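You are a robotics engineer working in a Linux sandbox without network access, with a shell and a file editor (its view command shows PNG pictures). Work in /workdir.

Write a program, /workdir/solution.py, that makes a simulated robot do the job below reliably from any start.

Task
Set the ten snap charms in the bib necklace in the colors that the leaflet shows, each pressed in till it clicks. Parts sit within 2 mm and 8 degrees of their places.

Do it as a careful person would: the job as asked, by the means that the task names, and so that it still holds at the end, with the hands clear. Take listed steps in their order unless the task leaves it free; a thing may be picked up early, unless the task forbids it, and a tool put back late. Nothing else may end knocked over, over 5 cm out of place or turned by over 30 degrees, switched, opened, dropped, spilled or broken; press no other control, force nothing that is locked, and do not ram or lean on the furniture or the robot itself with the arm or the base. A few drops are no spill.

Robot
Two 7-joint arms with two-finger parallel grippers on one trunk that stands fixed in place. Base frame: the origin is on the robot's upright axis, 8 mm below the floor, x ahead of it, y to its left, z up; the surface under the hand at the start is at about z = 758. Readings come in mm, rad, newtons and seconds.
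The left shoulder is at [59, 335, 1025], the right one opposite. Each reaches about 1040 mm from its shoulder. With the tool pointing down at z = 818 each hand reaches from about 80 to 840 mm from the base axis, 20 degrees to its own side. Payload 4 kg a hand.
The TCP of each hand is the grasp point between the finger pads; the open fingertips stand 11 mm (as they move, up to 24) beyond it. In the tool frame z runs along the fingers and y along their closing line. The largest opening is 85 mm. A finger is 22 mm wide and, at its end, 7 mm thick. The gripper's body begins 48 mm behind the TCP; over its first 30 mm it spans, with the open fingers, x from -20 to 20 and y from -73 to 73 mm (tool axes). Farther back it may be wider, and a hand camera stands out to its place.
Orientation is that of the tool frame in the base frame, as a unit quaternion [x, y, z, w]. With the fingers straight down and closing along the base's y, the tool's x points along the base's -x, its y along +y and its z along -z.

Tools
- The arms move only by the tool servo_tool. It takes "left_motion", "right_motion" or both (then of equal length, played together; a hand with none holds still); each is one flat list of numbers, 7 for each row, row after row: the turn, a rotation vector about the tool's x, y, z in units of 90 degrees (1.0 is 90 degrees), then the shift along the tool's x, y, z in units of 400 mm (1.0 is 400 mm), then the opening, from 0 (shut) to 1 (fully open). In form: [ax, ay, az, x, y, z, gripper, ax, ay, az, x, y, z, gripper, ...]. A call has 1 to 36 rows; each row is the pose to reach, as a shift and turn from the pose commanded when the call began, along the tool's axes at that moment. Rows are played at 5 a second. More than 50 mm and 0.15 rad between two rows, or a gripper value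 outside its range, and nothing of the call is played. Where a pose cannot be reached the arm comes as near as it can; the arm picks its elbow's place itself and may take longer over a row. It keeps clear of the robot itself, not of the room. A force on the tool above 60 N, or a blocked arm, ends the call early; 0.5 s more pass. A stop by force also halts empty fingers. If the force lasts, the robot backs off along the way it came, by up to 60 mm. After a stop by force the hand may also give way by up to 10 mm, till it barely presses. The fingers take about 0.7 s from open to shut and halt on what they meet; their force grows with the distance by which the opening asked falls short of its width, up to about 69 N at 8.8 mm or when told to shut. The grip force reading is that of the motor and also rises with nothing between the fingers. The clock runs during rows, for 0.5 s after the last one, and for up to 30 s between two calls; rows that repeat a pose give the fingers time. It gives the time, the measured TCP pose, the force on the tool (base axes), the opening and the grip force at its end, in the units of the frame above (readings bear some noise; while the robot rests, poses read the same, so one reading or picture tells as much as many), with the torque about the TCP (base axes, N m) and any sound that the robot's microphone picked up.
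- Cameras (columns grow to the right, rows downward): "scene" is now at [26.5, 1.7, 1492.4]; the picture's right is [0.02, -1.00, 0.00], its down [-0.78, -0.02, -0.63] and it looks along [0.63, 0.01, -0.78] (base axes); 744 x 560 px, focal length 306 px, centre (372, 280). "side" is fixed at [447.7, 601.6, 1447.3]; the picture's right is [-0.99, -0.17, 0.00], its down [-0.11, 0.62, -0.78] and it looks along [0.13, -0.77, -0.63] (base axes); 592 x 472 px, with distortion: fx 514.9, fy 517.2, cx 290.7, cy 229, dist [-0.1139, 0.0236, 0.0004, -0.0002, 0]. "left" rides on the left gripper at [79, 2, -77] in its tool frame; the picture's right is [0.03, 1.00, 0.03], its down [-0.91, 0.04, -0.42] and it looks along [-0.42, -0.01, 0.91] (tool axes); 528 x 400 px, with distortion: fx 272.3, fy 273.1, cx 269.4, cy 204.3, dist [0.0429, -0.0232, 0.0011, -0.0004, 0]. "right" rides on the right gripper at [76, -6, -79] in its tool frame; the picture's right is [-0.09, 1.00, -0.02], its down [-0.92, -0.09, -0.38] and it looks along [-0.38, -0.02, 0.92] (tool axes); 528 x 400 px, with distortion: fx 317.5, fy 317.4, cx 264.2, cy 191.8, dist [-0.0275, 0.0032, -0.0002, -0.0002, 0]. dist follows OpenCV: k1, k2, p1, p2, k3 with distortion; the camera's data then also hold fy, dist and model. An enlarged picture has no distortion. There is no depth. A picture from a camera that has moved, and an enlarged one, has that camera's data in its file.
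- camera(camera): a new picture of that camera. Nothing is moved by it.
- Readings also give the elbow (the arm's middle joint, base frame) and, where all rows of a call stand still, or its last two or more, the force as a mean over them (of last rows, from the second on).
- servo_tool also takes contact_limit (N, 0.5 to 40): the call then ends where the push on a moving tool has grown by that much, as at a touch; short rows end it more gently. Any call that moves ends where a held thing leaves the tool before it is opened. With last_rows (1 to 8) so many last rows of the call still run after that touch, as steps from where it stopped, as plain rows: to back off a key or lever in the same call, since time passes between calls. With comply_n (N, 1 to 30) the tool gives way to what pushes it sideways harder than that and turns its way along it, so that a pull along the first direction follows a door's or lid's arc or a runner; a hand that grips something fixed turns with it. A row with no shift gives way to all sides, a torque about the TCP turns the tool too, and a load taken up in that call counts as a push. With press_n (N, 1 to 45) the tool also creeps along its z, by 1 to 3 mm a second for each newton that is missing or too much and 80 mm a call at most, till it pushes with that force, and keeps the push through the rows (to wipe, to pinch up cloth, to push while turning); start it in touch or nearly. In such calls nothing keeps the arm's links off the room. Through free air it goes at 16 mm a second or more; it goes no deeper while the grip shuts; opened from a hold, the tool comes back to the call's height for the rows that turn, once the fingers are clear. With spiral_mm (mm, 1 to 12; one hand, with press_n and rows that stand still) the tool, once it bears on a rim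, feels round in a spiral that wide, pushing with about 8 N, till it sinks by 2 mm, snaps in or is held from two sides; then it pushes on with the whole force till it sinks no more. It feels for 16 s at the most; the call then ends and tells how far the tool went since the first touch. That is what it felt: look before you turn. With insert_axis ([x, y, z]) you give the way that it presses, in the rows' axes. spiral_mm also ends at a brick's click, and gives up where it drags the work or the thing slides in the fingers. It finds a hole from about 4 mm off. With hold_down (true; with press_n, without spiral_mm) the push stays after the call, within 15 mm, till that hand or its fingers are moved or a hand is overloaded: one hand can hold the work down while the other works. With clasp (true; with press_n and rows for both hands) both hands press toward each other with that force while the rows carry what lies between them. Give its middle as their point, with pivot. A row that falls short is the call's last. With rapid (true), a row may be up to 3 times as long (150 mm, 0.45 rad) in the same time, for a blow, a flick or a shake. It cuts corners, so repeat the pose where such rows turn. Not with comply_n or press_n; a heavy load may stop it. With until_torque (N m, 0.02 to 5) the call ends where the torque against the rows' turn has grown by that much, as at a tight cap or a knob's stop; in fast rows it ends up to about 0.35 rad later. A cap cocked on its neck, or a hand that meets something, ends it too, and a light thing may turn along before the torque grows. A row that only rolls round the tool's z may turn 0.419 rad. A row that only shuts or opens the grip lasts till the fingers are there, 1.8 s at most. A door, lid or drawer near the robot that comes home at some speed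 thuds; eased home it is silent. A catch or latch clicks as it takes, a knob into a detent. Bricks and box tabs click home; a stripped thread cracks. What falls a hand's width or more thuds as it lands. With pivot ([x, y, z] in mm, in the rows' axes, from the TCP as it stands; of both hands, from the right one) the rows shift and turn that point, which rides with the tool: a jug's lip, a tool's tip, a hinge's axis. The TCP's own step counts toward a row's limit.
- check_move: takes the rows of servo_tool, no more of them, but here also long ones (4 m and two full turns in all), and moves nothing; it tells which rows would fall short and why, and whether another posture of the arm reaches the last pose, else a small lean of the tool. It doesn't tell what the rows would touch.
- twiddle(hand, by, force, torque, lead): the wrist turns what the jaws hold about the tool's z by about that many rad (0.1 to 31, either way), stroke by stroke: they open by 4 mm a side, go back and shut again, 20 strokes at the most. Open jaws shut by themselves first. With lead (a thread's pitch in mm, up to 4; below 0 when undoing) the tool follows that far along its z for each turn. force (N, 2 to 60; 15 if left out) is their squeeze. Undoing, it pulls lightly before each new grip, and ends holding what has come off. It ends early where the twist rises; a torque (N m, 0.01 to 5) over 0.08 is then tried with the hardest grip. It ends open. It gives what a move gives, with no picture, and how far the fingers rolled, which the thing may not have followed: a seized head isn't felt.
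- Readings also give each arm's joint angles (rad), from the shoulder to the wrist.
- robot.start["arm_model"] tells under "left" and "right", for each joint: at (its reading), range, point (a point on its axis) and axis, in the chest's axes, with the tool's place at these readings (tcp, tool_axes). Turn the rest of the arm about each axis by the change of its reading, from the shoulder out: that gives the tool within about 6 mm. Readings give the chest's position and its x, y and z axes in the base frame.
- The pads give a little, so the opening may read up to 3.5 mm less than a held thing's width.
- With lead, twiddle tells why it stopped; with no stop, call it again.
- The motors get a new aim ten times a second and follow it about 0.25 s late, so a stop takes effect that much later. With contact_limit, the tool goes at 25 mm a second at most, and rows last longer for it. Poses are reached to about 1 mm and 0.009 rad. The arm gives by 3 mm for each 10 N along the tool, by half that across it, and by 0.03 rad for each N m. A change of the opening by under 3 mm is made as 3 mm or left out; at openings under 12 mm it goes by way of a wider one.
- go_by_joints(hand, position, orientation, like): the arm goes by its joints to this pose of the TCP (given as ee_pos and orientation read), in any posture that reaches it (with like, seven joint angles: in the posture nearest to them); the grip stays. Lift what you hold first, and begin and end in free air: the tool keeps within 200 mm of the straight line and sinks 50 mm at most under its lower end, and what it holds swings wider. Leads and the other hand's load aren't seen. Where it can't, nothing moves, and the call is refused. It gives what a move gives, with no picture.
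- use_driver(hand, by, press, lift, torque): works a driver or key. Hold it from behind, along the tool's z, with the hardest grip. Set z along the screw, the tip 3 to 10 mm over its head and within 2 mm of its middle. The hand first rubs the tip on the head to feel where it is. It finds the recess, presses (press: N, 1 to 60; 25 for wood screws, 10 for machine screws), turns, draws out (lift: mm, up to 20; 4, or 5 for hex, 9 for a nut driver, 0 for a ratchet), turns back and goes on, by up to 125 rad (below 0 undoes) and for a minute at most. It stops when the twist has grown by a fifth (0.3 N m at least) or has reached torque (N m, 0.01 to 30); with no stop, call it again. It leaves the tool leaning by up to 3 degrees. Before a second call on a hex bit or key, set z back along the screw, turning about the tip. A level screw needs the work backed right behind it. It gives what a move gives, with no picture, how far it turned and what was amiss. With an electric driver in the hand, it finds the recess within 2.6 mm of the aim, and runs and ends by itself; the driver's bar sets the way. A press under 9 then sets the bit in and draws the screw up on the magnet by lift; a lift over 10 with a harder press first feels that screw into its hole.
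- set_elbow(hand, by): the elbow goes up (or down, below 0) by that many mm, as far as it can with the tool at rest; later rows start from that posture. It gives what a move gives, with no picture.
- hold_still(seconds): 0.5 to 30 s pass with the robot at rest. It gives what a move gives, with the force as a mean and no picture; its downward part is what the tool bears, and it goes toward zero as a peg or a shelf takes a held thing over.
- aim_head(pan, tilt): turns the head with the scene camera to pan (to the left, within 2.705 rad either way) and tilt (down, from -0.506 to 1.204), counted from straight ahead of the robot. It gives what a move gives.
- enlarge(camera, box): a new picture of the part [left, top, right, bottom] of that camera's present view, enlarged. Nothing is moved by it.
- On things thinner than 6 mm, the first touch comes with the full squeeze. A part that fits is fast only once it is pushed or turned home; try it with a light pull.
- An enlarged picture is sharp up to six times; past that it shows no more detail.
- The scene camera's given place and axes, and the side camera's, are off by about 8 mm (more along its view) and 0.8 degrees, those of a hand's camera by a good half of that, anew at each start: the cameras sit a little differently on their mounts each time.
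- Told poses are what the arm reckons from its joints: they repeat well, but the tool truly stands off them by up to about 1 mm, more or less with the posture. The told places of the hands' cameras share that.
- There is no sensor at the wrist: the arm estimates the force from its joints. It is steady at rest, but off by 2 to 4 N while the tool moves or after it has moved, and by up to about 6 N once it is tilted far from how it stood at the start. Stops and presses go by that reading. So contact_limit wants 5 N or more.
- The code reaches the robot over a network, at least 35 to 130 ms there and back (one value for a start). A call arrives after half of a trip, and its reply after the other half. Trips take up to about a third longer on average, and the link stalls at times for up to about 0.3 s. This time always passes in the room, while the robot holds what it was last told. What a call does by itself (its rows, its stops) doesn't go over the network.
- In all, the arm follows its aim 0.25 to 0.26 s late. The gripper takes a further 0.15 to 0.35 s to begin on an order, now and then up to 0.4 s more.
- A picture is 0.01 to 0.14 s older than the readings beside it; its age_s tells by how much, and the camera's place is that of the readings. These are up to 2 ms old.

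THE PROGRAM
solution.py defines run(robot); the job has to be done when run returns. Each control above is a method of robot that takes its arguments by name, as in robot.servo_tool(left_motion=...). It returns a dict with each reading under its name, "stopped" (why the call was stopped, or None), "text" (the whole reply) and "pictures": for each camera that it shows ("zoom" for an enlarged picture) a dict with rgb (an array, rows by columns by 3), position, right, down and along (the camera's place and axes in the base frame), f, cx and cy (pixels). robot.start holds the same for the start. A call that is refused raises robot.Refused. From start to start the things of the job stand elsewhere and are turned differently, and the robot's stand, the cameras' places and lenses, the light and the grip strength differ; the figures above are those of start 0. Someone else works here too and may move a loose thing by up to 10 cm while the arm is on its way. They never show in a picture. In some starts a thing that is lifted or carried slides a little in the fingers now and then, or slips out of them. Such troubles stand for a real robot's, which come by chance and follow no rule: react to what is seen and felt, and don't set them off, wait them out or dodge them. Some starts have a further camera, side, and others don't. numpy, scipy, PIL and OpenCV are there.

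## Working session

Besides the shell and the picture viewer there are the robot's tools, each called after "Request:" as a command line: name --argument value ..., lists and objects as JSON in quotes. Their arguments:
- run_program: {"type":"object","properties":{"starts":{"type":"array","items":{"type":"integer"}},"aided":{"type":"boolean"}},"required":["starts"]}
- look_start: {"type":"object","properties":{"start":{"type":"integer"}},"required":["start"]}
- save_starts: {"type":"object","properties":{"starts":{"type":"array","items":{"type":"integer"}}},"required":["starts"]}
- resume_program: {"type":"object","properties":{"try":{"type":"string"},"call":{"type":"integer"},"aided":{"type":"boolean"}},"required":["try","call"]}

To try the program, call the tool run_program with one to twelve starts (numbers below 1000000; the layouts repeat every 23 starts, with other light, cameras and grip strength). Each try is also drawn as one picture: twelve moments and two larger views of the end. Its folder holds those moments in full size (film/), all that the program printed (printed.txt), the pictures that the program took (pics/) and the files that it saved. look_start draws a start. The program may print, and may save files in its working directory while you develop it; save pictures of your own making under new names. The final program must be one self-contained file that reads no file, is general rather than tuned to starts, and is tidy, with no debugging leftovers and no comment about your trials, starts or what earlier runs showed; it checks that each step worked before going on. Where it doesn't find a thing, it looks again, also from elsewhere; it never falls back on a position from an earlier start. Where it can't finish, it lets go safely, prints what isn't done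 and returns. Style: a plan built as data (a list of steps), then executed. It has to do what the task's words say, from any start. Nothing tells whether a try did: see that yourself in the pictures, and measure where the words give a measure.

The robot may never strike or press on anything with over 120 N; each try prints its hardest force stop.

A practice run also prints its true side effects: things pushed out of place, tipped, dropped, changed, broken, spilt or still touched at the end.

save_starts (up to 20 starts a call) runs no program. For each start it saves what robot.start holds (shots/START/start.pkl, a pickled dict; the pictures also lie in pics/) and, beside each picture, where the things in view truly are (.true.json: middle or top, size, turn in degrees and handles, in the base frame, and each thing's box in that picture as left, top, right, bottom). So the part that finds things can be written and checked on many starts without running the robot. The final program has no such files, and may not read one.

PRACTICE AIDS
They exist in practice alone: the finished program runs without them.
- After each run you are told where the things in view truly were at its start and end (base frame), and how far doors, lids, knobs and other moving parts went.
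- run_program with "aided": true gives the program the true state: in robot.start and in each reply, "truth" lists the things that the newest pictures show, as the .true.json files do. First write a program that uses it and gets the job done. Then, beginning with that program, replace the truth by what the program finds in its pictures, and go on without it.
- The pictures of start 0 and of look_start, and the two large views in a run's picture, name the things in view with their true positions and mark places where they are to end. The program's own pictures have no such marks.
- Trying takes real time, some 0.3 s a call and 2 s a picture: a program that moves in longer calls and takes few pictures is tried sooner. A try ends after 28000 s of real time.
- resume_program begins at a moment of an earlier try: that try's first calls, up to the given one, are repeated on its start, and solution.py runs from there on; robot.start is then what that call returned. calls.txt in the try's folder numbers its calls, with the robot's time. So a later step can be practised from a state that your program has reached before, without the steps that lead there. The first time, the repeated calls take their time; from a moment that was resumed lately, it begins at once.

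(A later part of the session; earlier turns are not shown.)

```bash
cd /workdir && cat dev/mk.sh && wc -l parts/* && cat parts/0_doc.py parts/a_core.py parts/b_things.py
```

```text
#!/bin/bash
cd /workdir
if [ "$1" = clean ]; then cat parts/*.py > solution.py; else cat parts/*.py dev/trace.py > solution.py; fi
python -m py_compile solution.py && wc -l solution.py; python -m pyflakes solution.py 2>/dev/null | head; cat parts/*.py | awk 'length>120{print "LONG", NR, length}'
    6 parts/0_doc.py
  250 parts/a_core.py
   81 parts/b_things.py
  251 parts/c_vision.py
  212 parts/d_charms.py
  259 parts/e_plans.py
  423 parts/f_job.py
 1482 total
"""Sets ten snap charms in a bib necklace, in the colours and the order that the leaflet shows.

The head's camera reads the leaflet and surveys the desk; a hand's camera measures each charm and socket.
A charm that lies on its side or upside down is turned over on a bare part of the desk first.
Lengths are in mm, angles in degrees and forces in newtons; places are in the base frame.
"""
import contextlib
import copy
import itertools
import math
from dataclasses import dataclass

import cv2
import numpy as np
from scipy.ndimage import gaussian_filter, map_coordinates
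from scipy.optimize import least_squares, linear_sum_assignment
from scipy.spatial.transform import Rotation

UP = np.array([0.0, 0.0, 1.0])
UNFIT = 40.0  # the cost from which a pose is ruled out


# ---------------------------------------------------------------- geometry

def unit(v):
    return v / np.maximum(np.linalg.norm(v, axis=-1, keepdims=True), 1e-9)


def norm(v):
    return np.linalg.norm(v, axis=-1)


def turn(axis, degrees):
    return Rotation.from_euler(axis, degrees, degrees=True).as_matrix()


def heading(v):
    return math.degrees(math.atan2(v[1], v[0]))


def angle_between(a, b):
    return np.degrees(np.arccos(np.clip(np.sum(unit(a) * unit(b), -1), -1, 1)))


def circle(count):
    angles = np.arange(count) * 2 * math.pi / count
    return np.stack([np.cos(angles), np.sin(angles)], -1)


def leaning(yaw, lean, roll=0.0):
    """Tool axes: fingers down, tipped toward `yaw` by `lean`, camera uppermost before the roll."""
    return turn('z', yaw) @ turn('y', -lean) @ np.diag([1.0, -1.0, -1.0]) @ turn('z', roll)


class Setback(Exception):
    """A step did not work out; it may be tried again after a new look."""


# ---------------------------------------------------------------- cameras

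class Picture:
    """A picture with its camera's pose, corrected by `fix` (shift and turn in the camera's axes)."""

    def __init__(self, data, fix, gains=1.0):
        self.raw = np.asarray(data['rgb'])
        self.rgb = (self.raw * gains).astype(np.float32)
        self.size = np.array(self.raw.shape[1::-1])
        self.f = data['f']
        self.middle = np.array([data['cx'], data['cy']]) - 0.5
        self.told = np.array(data['position']), np.array([data['right'], data['down'], data['along']]).T
        self.correct(fix)

    def correct(self, fix):
        place, axes = self.told
        self.place = place + axes @ fix[:3]
        self.axes = axes @ Rotation.from_rotvec(fix[3:]).as_matrix()

    def pixel(self, points):
        local = (points - self.place) @ self.axes
        return self.middle + self.f * local[..., :2] / np.maximum(local[..., 2:], 1.0)

    def per_mm(self, point):
        depth = (point - self.place) @ self.axes[:, 2]
        return float(self.f / depth * math.sqrt(norm(point - self.place) / depth))

    def ray(self, pixels):
        flat = (pixels - self.middle) / self.f
        return unit(flat @ self.axes[:, :2].T + self.axes[:, 2])

    def on_level(self, pixels, z):
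        ray = self.ray(pixels)
        return self.place + ray * (z - self.place[2]) / np.minimum(ray[..., 2:], -0.05)

    def shows(self, pixels, margin=0):
        return np.all((pixels >= margin) & (pixels <= self.size - 1 - margin), -1)

    def sample(self, points, layer=None):
        """The picture's values at a 2-d array of points, and which of them are in view."""
        pixels = self.pixel(points).astype(np.float32)
        layer = self.rgb if layer is None else layer
        return cv2.remap(layer, pixels, None, cv2.INTER_LINEAR, borderMode=cv2.BORDER_REPLICATE), self.shows(pixels)


class Camera:
    """Takes enlarged pictures of given places. `pose` tells where the camera now is."""

    def __init__(self, robot, name, pose):
        self.robot, self.name, self.pose = robot, name, pose
        self.lens = robot.start['pictures'][name]
        self.fix = np.zeros(6)
        self.gains = np.ones(3)
        self.wood = None

    def frame(self):
        place, axes = self.pose()
        return Picture(dict(self.lens, position=place, right=axes[:, 0], down=axes[:, 1], along=axes[:, 2]), self.fix)

    def shoot(self, points, margin):
        """A picture that holds the points and `margin` mm around them, as far as the view allows."""
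        frame = self.frame()
        points = np.atleast_2d(points)
        pixels = frame.pixel(points)
        pad = margin * frame.f / np.maximum((points - frame.place) @ frame.axes[:, 2:], 1.0)
        low, high = (pixels - pad).min(0), (pixels + pad).max(0)
        size = np.floor(frame.size * np.clip(((high - low) / frame.size).max(), 1 / 6, 1))
        corner = np.clip(np.round((low + high - size) / 2), 0, frame.size - size)
        reply = self.robot.enlarge(camera=self.name, box=[int(v) for v in (*corner, *(corner + size))])
        return Picture(reply['pictures']['zoom'], self.fix, self.gains)

    def adapt(self, pictures, board):
        """Learns the camera's colour cast from the board in the first picture, and the desk's tint from all."""
        gains = white_balance(pictures[0], board)
        self.gains = self.gains * gains
        for picture in pictures:
            picture.rgb *= gains
        self.wood = desk_tint(pictures, np.append(board.centre[:2], board.desk), (170, 380))


class Head(Camera):
    def __init__(self, robot):
        super().__init__(robot, 'scene', lambda: Picture(self.lens, np.zeros(6)).told)
        pan, tilt = robot.start['head pan, tilt']
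        self.aims = itertools.cycle([(pan + 0.3, tilt - 0.1), (pan - 0.3, tilt - 0.1), (pan, tilt)])

    def aim_anew(self):
        pan, tilt = next(self.aims)
        self.robot.aim_head(pan=pan, tilt=tilt)
        self.lens = self.robot.camera(camera='scene')['pictures']['scene']


# ---------------------------------------------------------------- arms

class Kinematics:
    """The arm's model, for many poses at once."""

    EASY = np.array([0.0, 0.6, 0.0, 1.4, 0.0, 0.8, 0.0])

    def __init__(self, start, side):
        model = start['arm_model'][side]
        origin, chest = np.array(start['chest position']), np.array(start['chest axes'])
        self.at = np.array(model['at'])
        self.low, self.high = np.array(model['range']).T
        self.points = origin + np.vstack([model['point'], model['tcp']]) @ chest
        self.axes = unit(np.array(model['axis']) @ chest)
        self.tool = Rotation.from_matrix((np.array(model['tool_axes']) @ chest).T).as_matrix()

    def forward(self, joints):
        turned = np.tile(np.eye(3), (len(joints), 1, 1))
        points, axes = [np.tile(self.points[0], (len(joints), 1))], []
        for k, axis in enumerate(self.axes):
            axes.append(turned @ axis)
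            turned = turned @ Rotation.from_rotvec(np.outer(joints[:, k] - self.at[k], axis)).as_matrix()
            points.append(points[-1] + turned @ (self.points[k + 1] - self.points[k]))
        return points[-1], turned @ self.tool, np.stack(points[:-1], 1), np.stack(axes, 1)

    def solve(self, places, turns, rounds=40):
        """Joint angles, well inside their ranges, for these poses; and which poses they do reach."""
        joints = np.tile(self.EASY, (len(places), 1))
        middle, half = (self.low + self.high) / 2, (self.high - self.low) / 2
        for k in range(rounds):
            place, turned, points, axes = self.forward(joints)
            miss = np.hstack([(places - place) / 300,
                              Rotation.from_matrix(turns @ turned.transpose(0, 2, 1)).as_rotvec()])
            effect = np.concatenate([np.cross(axes, place[:, None] - points) / 300, axes], 2)
            jacobian = effect.transpose(0, 2, 1)
            inverse = effect @ np.linalg.inv(jacobian @ effect + 0.003 * np.eye(6))
            relax = -0.3 * ((joints - middle) / half) ** 3 * (k < rounds - 10)
            step = relax + (inverse @ (miss[..., None] - jacobian @ relax[..., None]))[..., 0]
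            step *= 0.4 / np.maximum(np.abs(step).max(1, keepdims=True), 0.4)
            joints = np.clip(joints + step, self.low + 0.2, self.high - 0.2)
        return joints, norm(miss) < 0.003

    def strain(self, places, turns):
        """A cost for each pose that grows as joints near their ends."""
        joints, reached = self.solve(places, turns)
        used = (2 * joints - self.low - self.high) / (self.high - self.low)
        return np.sum(6 * used ** 6 + 0.4 * used ** 2, 1) + UNFIT * ~reached


class Arm:
    def __init__(self, robot, side):
        self.robot, self.side = robot, side
        self.model = Kinematics(robot.start, side)
        self.shoulder = self.model.points[1]
        self.clicks = 0
        self.read(robot.start)
        self.opening = min(self.width, 85.0)
        place, axes = Picture(robot.start['pictures'][side], np.zeros(6)).told
        self.eye, eye_axes = (place - self.place) @ self.axes, self.axes.T @ axes
        self.camera = Camera(robot, side, lambda: (self.place + self.axes @ self.eye, self.axes @ eye_axes))
        outward = np.sign(self.shoulder[1])
        self.rest = self.shoulder + [290.0, 90.0 * outward, 30.0], leaning(17 * outward, 10)

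    def read(self, reply):
        self.place = np.array(reply[self.side + '_ee_pos'])
        self.axes = Rotation.from_quat(reply[self.side + '_orientation']).as_matrix()
        self.width = reply[self.side + '_grip_width']
        self.force = np.array(reply.get(self.side + '_mean force', reply[self.side + '_ft_force']))
        self.joints = np.array(reply[self.side + '_joint angles'])
        self.stopped = reply.get('stopped')
        self.clicks += any(word in str(reply.get('heard')) for word in ('snap', 'click'))

    def bearing(self, point):
        return heading(point - self.shoulder)

    def play(self, shift, spin=np.zeros(3), step=45.0, wait=1, **options):
        """Shifts and turns the commanded pose in its own axes, then holds it for `wait` rows."""
        count = min(36 - wait, max(1, math.ceil(norm(shift) / step), math.ceil(norm(spin) / 0.14)))
        shares = [k / count for k in range(1, count + 1)] + [1.0] * wait
        rows = [float(v) for share in shares
                for v in (*(share * spin / (math.pi / 2)), *(share * shift / 400), self.opening / 85)]
        self.read(self.robot.servo_tool(**{self.side + '_motion': rows}, **options))

    def move(self, place, axes, **options):
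        """Goes straight toward the pose, reckoned from where the tool is, so that earlier errors drop out."""
        self.play((place - self.place) @ self.axes, Rotation.from_matrix(self.axes.T @ axes).as_rotvec(), **options)

    def grip(self, opening):
        self.opening = opening
        self.play(np.zeros(3), wait=5)

    def is_at(self, place, axes, within):
        twist = Rotation.from_matrix(self.axes.T @ axes).magnitude()
        return norm(place - self.place) < within and twist < max(0.015, within / 100)

    def relax(self):
        """Goes by the joints, through free air, to the pose of rest and into an easy posture."""
        place, axes = self.rest
        (joints,), _ = self.model.solve(place[None], axes[None])
        if self.is_at(place, axes, 30) and np.abs(joints - self.joints).max() < 0.6:
            return
        try:
            self.read(self.robot.go_by_joints(hand=self.side, position=place.tolist(), like=joints.tolist(),
                                              orientation=Rotation.from_matrix(axes).as_quat().tolist()))
        except self.robot.Refused:
            self.move(place, self.axes)


# ---------------------------------------------------------------- the things of the job
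# Sizes in mm, for a set of scale 1; the real scale is measured on the necklace.

ROWS = (4, 3, 2, 1)
LATTICE = 33.2 * np.array([[k - (count - 1) / 2, (count - 3) * math.sqrt(0.75), 0.0]
                           for count in ROWS for k in range(count)])
BOARD_HALF, BOARD_MIDDLE, BOARD_HEIGHT = np.array([91.8, 99.5]), np.array([0.0, 16.0]), 25.9
PLATE_HEIGHT, RING_HEIGHT, RING_RADIUS = 12.3, 18.0, 8.5

# Heights on a charm count from the middle of its cylindrical side, toward the dome.
CHARM_RADIUS, CHARM_HALF, STUD_LENGTH, STUD_RADIUS = 9.0, 5.75, 3.7, 2.7
CAP_PROFILE = np.array([[8.6, -2.25], [8.6, 2.4], [7.0, 4.35], [5.0, 5.2], [0.0, 5.7]])
CAP_MIDDLE = 1.1


def box_distance(local, half):
    beyond = np.abs(local[..., :2]) - half
    return norm(np.maximum(beyond, 0)) + np.minimum(beyond.max(-1), 0)


def prism_distance(beside, above):
    return np.hypot(np.maximum(beside, 0), np.maximum(above, 0)) + np.minimum(np.maximum(beside, above), 0)


@dataclass
class Board:
    """The necklace on its board; `centre` is the top of the middle socket, +y points to the chain."""
    centre: np.ndarray
    yaw: float
    scale: float

    @property
    def sockets(self):
        return self.centre + self.scale * LATTICE @ turn('z', self.yaw).T

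    @property
    def holes(self):
        """Where the sockets appear to be in pictures: just under their chamfers."""
        return self.sockets - 1.4 * UP

    @property
    def desk(self):
        return self.centre[2] - BOARD_HEIGHT * self.scale

    def beside(self, points):
        local = ((points - self.centre) @ turn('z', self.yaw))[..., :2]
        return box_distance(local - self.scale * BOARD_MIDDLE, self.scale * BOARD_HALF)

    def distance(self, points):
        return prism_distance(self.beside(points), points[..., 2] - self.centre[2])


@dataclass
class Holder:
    """The white plate with two rows of five rings; `centre` lies on the plate's top."""
    centre: np.ndarray
    yaw: float
    half: np.ndarray

    def beside(self, points):
        return box_distance((points - self.centre) @ turn('z', self.yaw), self.half)

    def distance(self, points):
        local = (points - self.centre) @ turn('z', self.yaw)
        pitch = 0.4 * self.half[0]
        along = local[..., 0] - pitch * np.clip(np.round(local[..., 0] / pitch), -2, 2)
        ring = np.hypot(along, np.abs(local[..., 1]) - self.half[1] / 2) - RING_RADIUS
        return np.minimum(prism_distance(box_distance(local, self.half), local[..., 2]),
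                          prism_distance(ring, local[..., 2] - (RING_HEIGHT - PLATE_HEIGHT)))


@dataclass
class Charm:
    """`axis` points from the stud to the dome; `trust` tells how well pictures support it; `fast` if it is set."""
    colour: str
    centre: np.ndarray
    axis: np.ndarray
    trust: float = 1.0
    fast: bool = False
```

```bash
cd /workdir && cat parts/c_vision.py
```

```text
# ---------------------------------------------------------------- colours

COLOURS = {'yellow': (0.19, 0.24), 'teal': (-0.26, 0.035), 'blue': (-0.21, -0.21), 'purple': (0.0, -0.23),
           'pink': (0.14, -0.065), 'red': (0.40, -0.02)}
# A charm's side is lit by the desk and takes on its hue: there, pink can hardly be told from red.
FAMILIES = {('yellow',): [COLOURS['yellow']],
            ('teal',): [COLOURS['teal'], (-0.16, 0.05)],
            ('blue',): [COLOURS['blue'], (-0.13, -0.17)],
            ('purple',): [COLOURS['purple'], (0.11, -0.21)],
            ('pink', 'red'): [COLOURS['pink'], (0.27, -0.05), COLOURS['red']],
            ('wood',): [(0.3, 0.17), (0.42, 0.13), (0.18, 0.09)],
            ('grey',): [(0.005, 0.01)]}
FELT = np.array([0.985, 0.995, 1.02])


def blur(layer, sigma):
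    return cv2.GaussianBlur(np.asarray(layer, np.float32), (0, 0), sigma)


def ramp(value, start, end):
    return np.clip((value - start) / (end - start), 0, 1).astype(np.float32)


def morph(mask, operation, width):
    kernel = cv2.getStructuringElement(cv2.MORPH_ELLIPSE, (int(width) | 1,) * 2)
    return cv2.morphologyEx(mask.astype(np.uint8), operation, kernel)


def shades(rgb):
    """Two measures of tint that don't depend on brightness, and the logarithm of the brightness."""
    red, green, blue = np.moveaxis(np.asarray(rgb, np.float32) + 2, -1, 0)
    total = red + green + blue
    return np.stack([(red - (green + blue) / 2) / total, 0.866 * (green - blue) / total, np.log(total)], -1)


def tint_misfit(shade, tints):
    """Squared distance from the nearest of the tints; paler or deeper counts for less than another hue."""
    misfits = []
    for x, y in tints:
        depth = math.hypot(x, y)
        deeper = (shade[..., 0] * x + shade[..., 1] * y) / depth - depth
        aside = (shade[..., 1] * x - shade[..., 0] * y) / depth
        misfits.append((deeper / (0.025 + 0.17 * depth)) ** 2 + (aside / (0.025 + 0.04 * depth)) ** 2)
    return np.min(misfits, axis=0)


def family_of(colour):
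    return next(family for family in FAMILIES if colour in family)


def family_shares(shade):
    misfits = np.array([tint_misfit(shade, tints) for tints in FAMILIES.values()])
    odds = np.exp((misfits.min(0) - misfits) / 2)
    return {family: share for family, share in zip(FAMILIES, odds / odds.sum(0)) if family[0] in COLOURS}


def name_colour(shade, among=COLOURS):
    return min(among, key=lambda colour: tint_misfit(shade, [COLOURS[colour]]))


def unlike_desk(shade, wood, reach, keep_out=None):
    """By how many of its own spreads each pixel differs from the desk within about `reach` pixels."""
    small = np.ascontiguousarray(shade[2::4, 2::4])
    likely = norm(small[..., :2] - wood) < 0.4 * norm(wood)
    bare = likely = likely if keep_out is None else likely & ~keep_out[2::4, 2::4]
    if bare.mean() < 0.1:
        return norm(shade[..., :2] - wood) / 0.02
    for _ in range(4):
        usual = ((blur(small * bare[..., None], reach / 4) + 0.02 * small[bare].mean(0))
                 / (blur(bare, reach / 4)[..., None] + 0.02))
        spread = np.cov((small - usual)[bare].T) + np.diag([0.006, 0.006, 0.15]) ** 2
        whiten = np.linalg.cholesky(np.linalg.inv(spread)).astype(np.float32)
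        bare = likely & (norm((small - usual) @ whiten) < 2.5)
    return norm((shade - cv2.resize(usual, shade.shape[1::-1])) @ whiten)


def grid(centre, half, step):
    """Points on the level of `centre`: columns run along x, rows along y."""
    x, y = np.meshgrid(*(np.arange(-(h // step), h // step + 1) * step for h in np.broadcast_to(half, 2)))
    return centre + np.stack([x, y, 0 * x], -1)


def typical(picture, points, chosen):
    values, seen = picture.sample(points, blur(picture.rgb, 1.5))
    return np.median(values[seen & chosen], axis=0)


def white_balance(picture, board):
    """Gains that give the board's felt its own, nearly neutral grey."""
    points = grid(board.centre, 130, 3)
    from_sockets = norm(points[..., None, :] - board.sockets).min(-1)
    felt = typical(picture, points, (board.beside(points) < -12) & (from_sockets > 22)) / FELT
    return felt.mean() / felt


def desk_tint(pictures, centre, half):
    samples = [picture.sample(grid(centre, half, 5)) for picture in pictures]
    tints = shades(np.concatenate([values[seen] for values, seen in samples]))[:, :2]
    return np.median(tints[norm(tints) >= min(0.12, norm(tints).max())], axis=0)


# ---------------------------------------------------------------- fitting outlines

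class Evidence:
    """A layer that is +1 on a thing and -1 beside it; sums it inside many outlines at once."""

    def __init__(self, layer):
        self.sums = (np.cumsum(layer, axis=1) - layer / 2).astype(np.float32)

    def inside(self, outlines):
        ahead = np.roll(outlines, -1, axis=1)
        middle, rise = ((outlines + ahead) / 2).astype(np.float32), (ahead - outlines)[..., 1]
        sense = np.sign(np.sum(middle[..., 0] * rise, 1))
        return sense * np.sum(rise * cv2.remap(self.sums, middle, None, cv2.INTER_LINEAR,
                                               borderMode=cv2.BORDER_REPLICATE), 1)


def climb(score, starts, steps, rounds):
    """Hill-climbs from each start; gives the ends and their scores, best first."""
    now = np.array(starts, float)
    moves = np.vstack([np.zeros(len(steps)), np.diag(steps), -np.diag(steps)])
    size, every = np.ones(len(now)), np.arange(len(now))
    for _ in range(rounds):
        tries = now[:, None] + size[:, None, None] * moves
        values = score(tries.reshape(-1, len(steps))).reshape(len(now), -1)
        gains = np.maximum(values - values[:, :1], 0)
        blend = now + size[:, None] * (gains / np.maximum(gains.max(1, keepdims=True), 1e-12)) @ moves
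        tries, values = np.concatenate([tries, blend[:, None]], 1), np.column_stack([values, score(blend)])
        best = values.argmax(1)
        now, size = tries[every, best], np.where(best == 0, size / 2, size)
    order = np.argsort(-values.max(1))
    return now[order], values.max(1)[order]


# ---------------------------------------------------------------- the board and the holder

def find_board(picture, centre, half, scale, yaws):
    """The grey rectangle with the necklace's figure on it, to about a centimetre; None if there is none."""
    points = grid(centre, half, 3)
    rgb, seen = picture.sample(points, blur(picture.rgb, 0.7))
    grey = np.clip(rgb.mean(-1), 0, 255)
    felt = (seen & (norm(shades(rgb)[..., :2]) < 0.14) & (grey < 0.75 * np.percentile(grey, 99))
            & (grey < 1.25 * morph(grey, cv2.MORPH_OPEN, 9))).astype(np.float32)
    patch = grid(np.zeros(3), 180, 3) / scale
    edge = box_distance(patch[..., :2] - BOARD_MIDDLE, BOARD_HALF)
    chain = np.where(patch[..., 1] > 35, np.abs(norm((patch[..., :2] - [0, 53]) / [63, 53]) - 1) * 58, 99)
    metal = np.minimum(norm(patch[..., None, :] - LATTICE).min(-1) - 12, chain - 4)
    parts = ((edge < -4) & (metal > 5), 1.0), (metal < 0, -0.5), ((edge > 8) & (edge < 25), -0.5)
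    figure = sum(weight * part / part.sum() for part, weight in parts).astype(np.float32)
    best, found = 0.35, None
    for yaw in yaws:
        spin = cv2.getRotationMatrix2D((len(figure) // 2,) * 2, -yaw, 1)
        match = cv2.filter2D(felt, -1, cv2.warpAffine(figure, spin, figure.shape), borderType=cv2.BORDER_CONSTANT)
        _, value, _, (column, row) = cv2.minMaxLoc(match)
        if value > best:
            best, found = value, Board(points[row, column], float(yaw), scale)
    return found


def spot_sockets(picture, board, half=110):
    """Middles of the empty sockets in view (bright discs with a dark hole), on the board's level."""
    step = 0.4
    points = grid(board.holes.mean(0), half, step)
    grey, seen = picture.sample(points, np.log(blur(picture.rgb.mean(-1), 0.6) + 25))
    matt = cv2.morphologyEx(grey, cv2.MORPH_OPEN, cv2.getStructuringElement(cv2.MORPH_ELLIPSE, (7, 7)))
    radius = norm(grid(np.zeros(3), 12.8 * board.scale, step)) / board.scale
    disc = np.interp(radius, [2.2, 3.4, 10.0, 11.4], [-1.0, 1.0, 1.0, 0.4]).astype(np.float32)
    match = np.nan_to_num(cv2.matchTemplate(matt, disc, cv2.TM_CCOEFF_NORMED, mask=np.float32(radius < 12.8)),
                          posinf=0, neginf=0)
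    match = np.pad(match, len(disc) // 2) * morph(seen, cv2.MORPH_ERODE, len(disc) - 4)
    peaks = (match > 0.68) & (match == cv2.dilate(match, np.ones(disc.shape, np.uint8)))
    found = []
    for row, column in np.argwhere(peaks):
        lines = match[row, column - 1:column + 2], match[row - 1:row + 2, column]
        shift = [(after - before) / (2 * (2 * top - before - after) + 1e-9) for before, top, after in lines]
        if min(line.min() for line in lines) > 0:
            found.append(points[row, column] + step * np.append(shift, 0))
    return np.reshape(found, (-1, 3))


def name_sockets(spots, board, empty, within):
    """{socket number: spot} for the shift of the board, up to `within`, that explains most spots."""
    gaps = spots[:, None] - board.holes[empty]
    named = {}
    for shift in sorted(gaps[norm(gaps) < within], key=norm):
        pairs = {empty[k]: spots[i] for i, k in np.argwhere(norm(gaps - shift) < 12)}
        if len(pairs) > len(named):
            named = pairs
    return named


def settle_board(board, named):
    """The board, shifted and turned onto the named sockets."""
    def moved(x):
        return Board(board.centre + [x[0], x[1], 0], board.yaw + x[2], board.scale)

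    def misses(x):
        return np.append((moved(x).holes[list(named)] - list(named.values())).ravel(), 0.05 * x[2])

    return moved(least_squares(misses, np.zeros(3), loss='soft_l1', f_scale=0.4).x)


def calibrate(sightings, board, doubt, board_known):
    """From (picture, points or socket numbers, pixels): the camera's error on its mount, and the board.

    `doubt` is the likely size of that error. Each picture's place may also be off by a little of its own.
    """
    def placed(x):
        return board if board_known else Board(board.centre + x[6:9], board.yaw + x[9], board.scale + x[10] / 100)

    def misses(x):
        holes, rows = placed(x).holes, []
        for (picture, numbers, pixels), own in zip(sightings, x[11:].reshape(-1, 3)):
            picture.correct(x[:6] * doubt)
            points = holes[numbers] + 0.4 * own
            rows.append((picture.on_level(pixels, points[0, 2]) - points)[:, :2].ravel() / 0.15)
        return np.concatenate(rows + [x[:6], x[6:11] / 100, x[11:]])

    fit = least_squares(misses, np.zeros(11 + 3 * len(sightings)))
    fit = least_squares(misses, fit.x, loss='soft_l1', f_scale=2)
    return fit.x[:6] * doubt, placed(fit.x), float(np.sqrt(np.mean(fit.fun ** 2)))


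def find_holder(picture, centre, half, board):
    """The white plate that the charms came on; None if there is none."""
    shade = shades(blur(picture.rgb, 0.7))
    felt = shades(typical(picture, grid(board.centre, 130, 5), board.beside(grid(board.centre, 130, 5)) < 0))
    white = ramp(norm(shade[..., :2]), 0.16, 0.06) * (shade[..., 2] > felt[2])
    points = grid(np.append(centre[:2], board.desk + PLATE_HEIGHT), half, 1)
    top, seen = picture.sample(points, white)
    plate = np.minimum(top, picture.sample(points - PLATE_HEIGHT * UP, white)[0]) * seen * (board.beside(points) > 0)
    evidence = Evidence(2 * plate - 0.8)
    corners = np.array([[1, 1], [-1, 1], [-1, -1], [1, -1], [1, 1]])
    rim = np.concatenate([np.linspace(a, b, 40, endpoint=False) for a, b in zip(corners, corners[1:])])

    def score(x):
        flat = (rim[:, 0] * x[:, 3:4] + 1j * rim[:, 1] * x[:, 4:5]) * np.exp(1j * np.radians(x[:, 2:3]))
        return evidence.inside(x[:, None, :2] + np.stack([flat.real, flat.imag], -1))

    solid = morph(morph(plate > 0.5, cv2.MORPH_CLOSE, 9), cv2.MORPH_OPEN, 9)
    best, found = 0.5, None
    for outline in cv2.findContours(solid, cv2.RETR_EXTERNAL, cv2.CHAIN_APPROX_SIMPLE)[0]:
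        middle, sides, yaw = cv2.minAreaRect(outline)
        if 150 < max(sides) < 270 and 60 < min(sides) < 140:
            start = [*middle, yaw + 90 * (sides[1] > sides[0]), max(sides) / 2, min(sides) / 2]
            (x,), (value,) = climb(score, [start], [2, 2, 2, 2, 2], 40)
            if value / (4 * x[3] * x[4]) > best and 1.7 < x[3] / x[4] < 3.1:
                best, found = value / (4 * x[3] * x[4]), Holder(points[0, 0] + [x[0], x[1], 0], x[2], x[3:])
    return found
```

```bash
cd /workdir && cat parts/d_charms.py
```

```text
# ---------------------------------------------------------------- the charms

def colour_layers(picture, wood, pixels_per_mm, keep_out=None):
    """For each family of colours, how surely each pixel belongs to it and isn't desk."""
    shade = shades(blur(picture.rgb, max(0.7, 0.2 * pixels_per_mm)))
    foreign = ramp(unlike_desk(shade, wood, 30 * pixels_per_mm, keep_out), 2.5, 5)
    return {family: share * foreign for family, share in family_shares(shade).items()}, shade


def cap_outlines(picture, middles, axes, scale):
    """Outlines, in pixels, of the coloured caps with these middles and axes."""
    view = unit(picture.place - middles)
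    facing = np.sum(view * axes, -1, keepdims=True)
    front = unit(view - facing * axes + 1e-6 * picture.axes[:, 0])
    cos, sin = np.cos(np.linspace(-1, 1, 25) * math.pi / 2), np.sin(np.linspace(-1, 1, 25) * math.pi / 2)
    foot = np.column_stack([cos, sin, np.ones_like(cos)]) * CAP_PROFILE[0, [0, 0, 1]]
    outward = np.stack([-facing * cos, 0 * facing - sin], -1)
    normal = np.stack([norm(outward), cos * np.sqrt(np.maximum(1 - facing ** 2, 0))], -1)
    rings = CAP_PROFILE[1:][(normal @ CAP_PROFILE[1:].T).argmax(-1)]
    dome = np.concatenate([unit(outward) * rings[..., :1], rings[..., 1:]], -1)
    local = np.concatenate([np.broadcast_to(foot, dome.shape), dome], 1) - CAP_MIDDLE * UP
    corners = picture.pixel(middles[:, None] + scale * local @ np.stack([front, np.cross(axes, front), axes], 1))
    edges = np.roll(corners, -1, 1) - corners
    return np.stack([corners + edges * k / 3 for k in range(3)], 2).reshape(len(middles), -1, 2)


class Sight:
    """A close picture of a charm, as evidence of where its coloured cap is."""

    def __init__(self, picture, near, colour, wood, scale):
        self.picture, self.scale = picture, scale
        self.per_mm = picture.per_mm(near)
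        pixels = np.moveaxis(np.indices(picture.raw.shape[:2])[::-1], 0, -1)
        layers, self.shade = colour_layers(picture, wood, self.per_mm,
                                           keep_out=norm(pixels - picture.pixel(near)) < 16 * self.per_mm)
        self.believe(layers[family_of(colour)])

    def believe(self, layer):
        self.layer = layer
        self.evidence = Evidence((2 * layer - 1) / self.per_mm ** 2)

    def score(self, middles, axes):
        return self.evidence.inside(cap_outlines(self.picture, middles, axes, self.scale))

    def shifted(self, middles, shifts):
        return middles + shifts @ self.picture.axes[:, :2].T

    def depth_inside(self, middle, axis):
        """For each pixel, how many mm it lies inside the cap's outline (below 0: outside)."""
        mask = np.zeros(self.layer.shape, np.uint8)
        outline = cap_outlines(self.picture, middle[None], axis[None], self.scale)
        cv2.fillPoly(mask, np.round(outline).astype(np.int32), 1)
        inner, outer = (np.minimum(cv2.distanceTransform(part, cv2.DIST_L2, 3), 999) for part in (mask, 1 - mask))
        return (inner - outer) / self.per_mm

    def learn(self, middle, axis):
        """Tells cap from surroundings anew, by the shades that each has in this very picture."""
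        depth = self.depth_inside(middle, axis)
        cap, around = (depth > 0.3) & (blur(self.layer, self.per_mm) > 0.25), (depth < -0.7) & (depth > -6)
        if cap.sum() < 15 * self.per_mm ** 2 or not around.any():
            return
        cells = (100, 100, 12)
        index = np.clip((self.shade - [-0.6, -0.6, 3.5]) / [0.015, 0.012, 0.3], 0, np.array(cells) - 1).astype(int)
        index = np.ravel_multi_index(np.moveaxis(index, -1, 0), cells)
        counts = [np.bincount(index[part], minlength=math.prod(cells)).reshape(cells) / part.sum()
                  for part in (cap, around)]
        on, off = (gaussian_filter(count, 0.8) + gaussian_filter(count, (3, 3, 1.5)) for count in counts)
        self.believe((on / (on + off + 1e-6)).astype(np.float32).ravel()[index])

    def agreement(self, middle, axis):
        """The overlap of outline and colour, and their union, in square mm."""
        depth = self.depth_inside(middle, axis)
        union = (depth > 0).sum() + self.layer[(depth <= 0) & (depth > -4)].sum()
        return np.array([self.layer[depth > 0].sum(), union]) / self.per_mm ** 2

    def refind(self, charm):
        """The charm, shifted across the line of sight to where this picture has it."""
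        middle = charm.centre + self.scale * CAP_MIDDLE * charm.axis
        across = np.linalg.svd((middle - self.picture.place)[None])[2][1:]

        def score(x):
            return self.score(middle + x @ across, np.tile(charm.axis, (len(x), 1))) - 0.1 * np.sum(x ** 2, 1)

        shifts, _ = climb(score, 4 * circle(4), [1.5, 1.5], 16)
        self.learn(middle + shifts[0] @ across, charm.axis)
        shift = climb(score, shifts[:1], [0.5, 0.5], 12)[0][0] @ across
        overlap, union = self.agreement(middle + shift, charm.axis)
        return Charm(charm.colour, charm.centre + shift, charm.axis, overlap / max(union, 1))


def fit_charm(sights, near, colour, scale):
    """The charm near the given place that best explains all the sights, each of which may be off by a little."""
    def own_middles(x):
        return [sight.shifted(x[..., :3], x[..., 6 + 2 * k:8 + 2 * k]) for k, sight in enumerate(sights)]

    def score(x):
        x = np.pad(x, ((0, 0), (0, 6 + 2 * len(sights) - x.shape[1])))
        return (sum(sight.score(middles, unit(x[:, 3:6])) for sight, middles in zip(sights, own_middles(x)))
                - 6 * np.sum(x[:, 6:] ** 2, 1))

    places = np.concatenate([grid(near + rise * UP, 16, 2) for rise in range(-14, 16, 2)])
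    votes = sum(np.sqrt(sight.picture.sample(places, blur(sight.layer, 4 * sight.per_mm))[0]) for sight in sights)
    middle = places.reshape(-1, 3)[(votes - norm(places - near) / 100).argmax()]
    axes = [UP, -UP] + [turn('z', yaw) @ turn('y', tilt) @ UP for tilt in (31, 80, 125) for yaw in range(0, 360, 40)]
    poses, _ = climb(score, [np.append(middle, axis) for axis in axes], [1.5] * 3 + [0.15] * 3, 12)
    poses = np.pad(np.vstack([poses[:5], np.append(poses[0, :3], UP)]), ((0, 0), (0, 2 * len(sights))))
    for learning in (True, False):
        poses[:, 3:6] = unit(poses[:, 3:6])
        poses, _ = climb(score, poses, [0.5] * 3 + [0.1] * 3 + [0.5] * 2 * len(sights), 22)
        middles, axis = own_middles(poses[0]), unit(poses[0, 3:6])
        for sight, middle in zip(sights, middles if learning else []):
            sight.learn(middle, axis)
    overlap, union = sum(sight.agreement(middle, axis) for sight, middle in zip(sights, middles))
    for steady in (UP, -UP):
        axis = steady if angle_between(axis, steady) < 14 else axis
    centre = np.mean(middles, axis=0) - scale * CAP_MIDDLE * axis
    if axis[2] > -0.3:
        lit = grid(centre + scale * (CAP_MIDDLE * axis + 6 * UP), 2, 0.5)
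        shade = np.median([sight.picture.sample(lit, sight.shade)[0] for sight in sights], axis=(0, 1, 2))
        colour = name_colour(shade, family_of(colour))
    return Charm(colour, centre, axis, overlap / max(union, 1))


def patches(mask, smallest):
    """The pixels (column, row) of each connected patch."""
    count, labels, stats, _ = cv2.connectedComponentsWithStats(mask.astype(np.uint8))
    for k in range(1, count):
        left, top, width, height, area = stats[k]
        if area >= smallest:
            yield np.argwhere(labels[top:top + height, left:left + width] == k)[:, ::-1] + [left, top]


def spot_charms(picture, wood, board, holder):
    """Whatever may be a charm in a picture of the desk, roughly placed. Touching ones are taken apart."""
    scale = board.scale
    rise = scale * (STUD_LENGTH + CHARM_HALF)
    rough = picture.per_mm(picture.on_level(picture.size / 2, board.desk))
    layers, shade = colour_layers(picture, wood, rough)
    metal = blur(norm(shade[..., :2]) < 0.1, 3 * rough)
    supports = [(board, board.centre[2] - 4 * scale)] + ([(holder, holder.centre[2] + 1)] if holder else [])

    def place(pixel):
        for thing, level in supports:
            if thing.beside(picture.on_level(pixel, level + rise)) < 1:
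                return picture.on_level(pixel, level + rise)
        return picture.on_level(pixel, board.desk + rise)

    found = []
    for family, layer in layers.items():
        for patch in patches(morph(layer > 0.5, cv2.MORPH_OPEN, max(3, 2 * rough)), 15 * rough ** 2):
            per_mm = scale * picture.per_mm(place(patch.mean(0)))
            count = max(1, round(len(patch) / per_mm ** 2 / 225))
            if count > 3 or not picture.shows(patch, 2).all():
                continue
            lengthwise = patch @ np.linalg.eigh(np.cov(patch.T))[1][:, 1]
            for pixels in np.array_split(patch[np.argsort(lengthwise)], count):
                middle, area = pixels.mean(0), len(pixels) / per_mm ** 2
                width, length = 4 * np.sqrt(np.linalg.eigvalsh(np.cov(pixels.T))) / per_mm
                tint = np.median(shade[pixels[:, 1], pixels[:, 0]], axis=0)
                rim = picture.on_level(middle, board.desk + 5 * scale)
                under = rim + scale * (7 * unit((rim - picture.place) * [1, 1, 0]) + 6.5 * UP)
                flipped = area < 120 and picture.sample(under[None, None], metal)[0].item() > 0.5
                doubt = ((length - 18.5) / 4) ** 2 + ((1 - area / (math.pi / 4 * width * length)) / 0.3) ** 2
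                doubt += (1 if flipped else (max(200 - area, 0) / 70) ** 2) + tint_misfit(tint, FAMILIES[family]) / 4
                centre = under - scale * CHARM_HALF * UP if flipped else place(middle)
                found.append(Charm(name_colour(tint * (0.6 if flipped else 1), family), centre,
                                   -UP if flipped else UP, math.exp(-doubt / 2) / count ** 0.5))
    return sorted(found, key=lambda charm: -charm.trust)


# ---------------------------------------------------------------- the leaflet

def dots_on_dark(picture, across):
    """Which pixels have a charm's colour inside a dark grey panel; `across` is a dot's largest size."""
    rgb = blur(picture.rgb, across / 25)
    shade = shades(rgb)
    dark = (norm(shade[..., :2]) < 0.1) & (rgb.mean(-1) < 0.5 * np.percentile(rgb.mean(-1), 98))
    panel = morph(morph(dark, cv2.MORPH_CLOSE, 2 * across), cv2.MORPH_ERODE, across / 2)
    return [share * panel for share in family_shares(shade).values()], shade


def panel_places(picture):
    """Pixels where dots of all the colours stand together on a dark ground, the likeliest first."""
    across = picture.f / 50
    together = np.min([blur(layer, 1.2 * across) for layer in dots_on_dark(picture, across)[0]], axis=0)
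    peaks = (together > 0.002) & (together == cv2.dilate(together, np.ones((int(4 * across),) * 2, np.uint8)))
    return sorted(np.argwhere(peaks)[:, ::-1], key=lambda pixel: -together[pixel[1], pixel[0]])


def read_panel(picture):
    """The colours, in the order of LATTICE, of a printed triangle of ten dots; None if none is in view."""
    across = picture.f / 50
    layers, shade = dots_on_dark(picture, across)
    dots = [patch for layer in layers
            for patch in patches(morph(layer > 0.5, cv2.MORPH_OPEN, across / 5), (across / 4) ** 2)
            if len(patch) < across ** 2]
    if len(dots) < len(LATTICE):
        return None
    middles = np.array([dot.mean(0) for dot in dots])
    weights = (LATTICE + UP) @ np.linalg.inv((LATTICE + UP)[[0, ROWS[0] - 1, -1]])
    for centre in sorted(middles, key=lambda middle: norm(middle - picture.size / 2)):
        group = np.argsort(norm(middles - centre))[:len(LATTICE)]
        corners = max(itertools.combinations(middles[group], 3), key=lambda three: cv2.contourArea(np.float32(three)))
        *top, apex = sorted(corners, key=lambda corner: corner[1])
        top.sort(key=lambda corner: corner[0])
        gaps = norm((weights @ [*top, apex])[:, None] - middles[group])
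        nodes, chosen = linear_sum_assignment(gaps)
        if gaps[nodes, chosen].max() < 0.08 * norm(top[1] - top[0]):
            return [name_colour(np.median(shade[dots[k][:, 1], dots[k][:, 0]], axis=0)) for k in group[chosen]]
    return None
```

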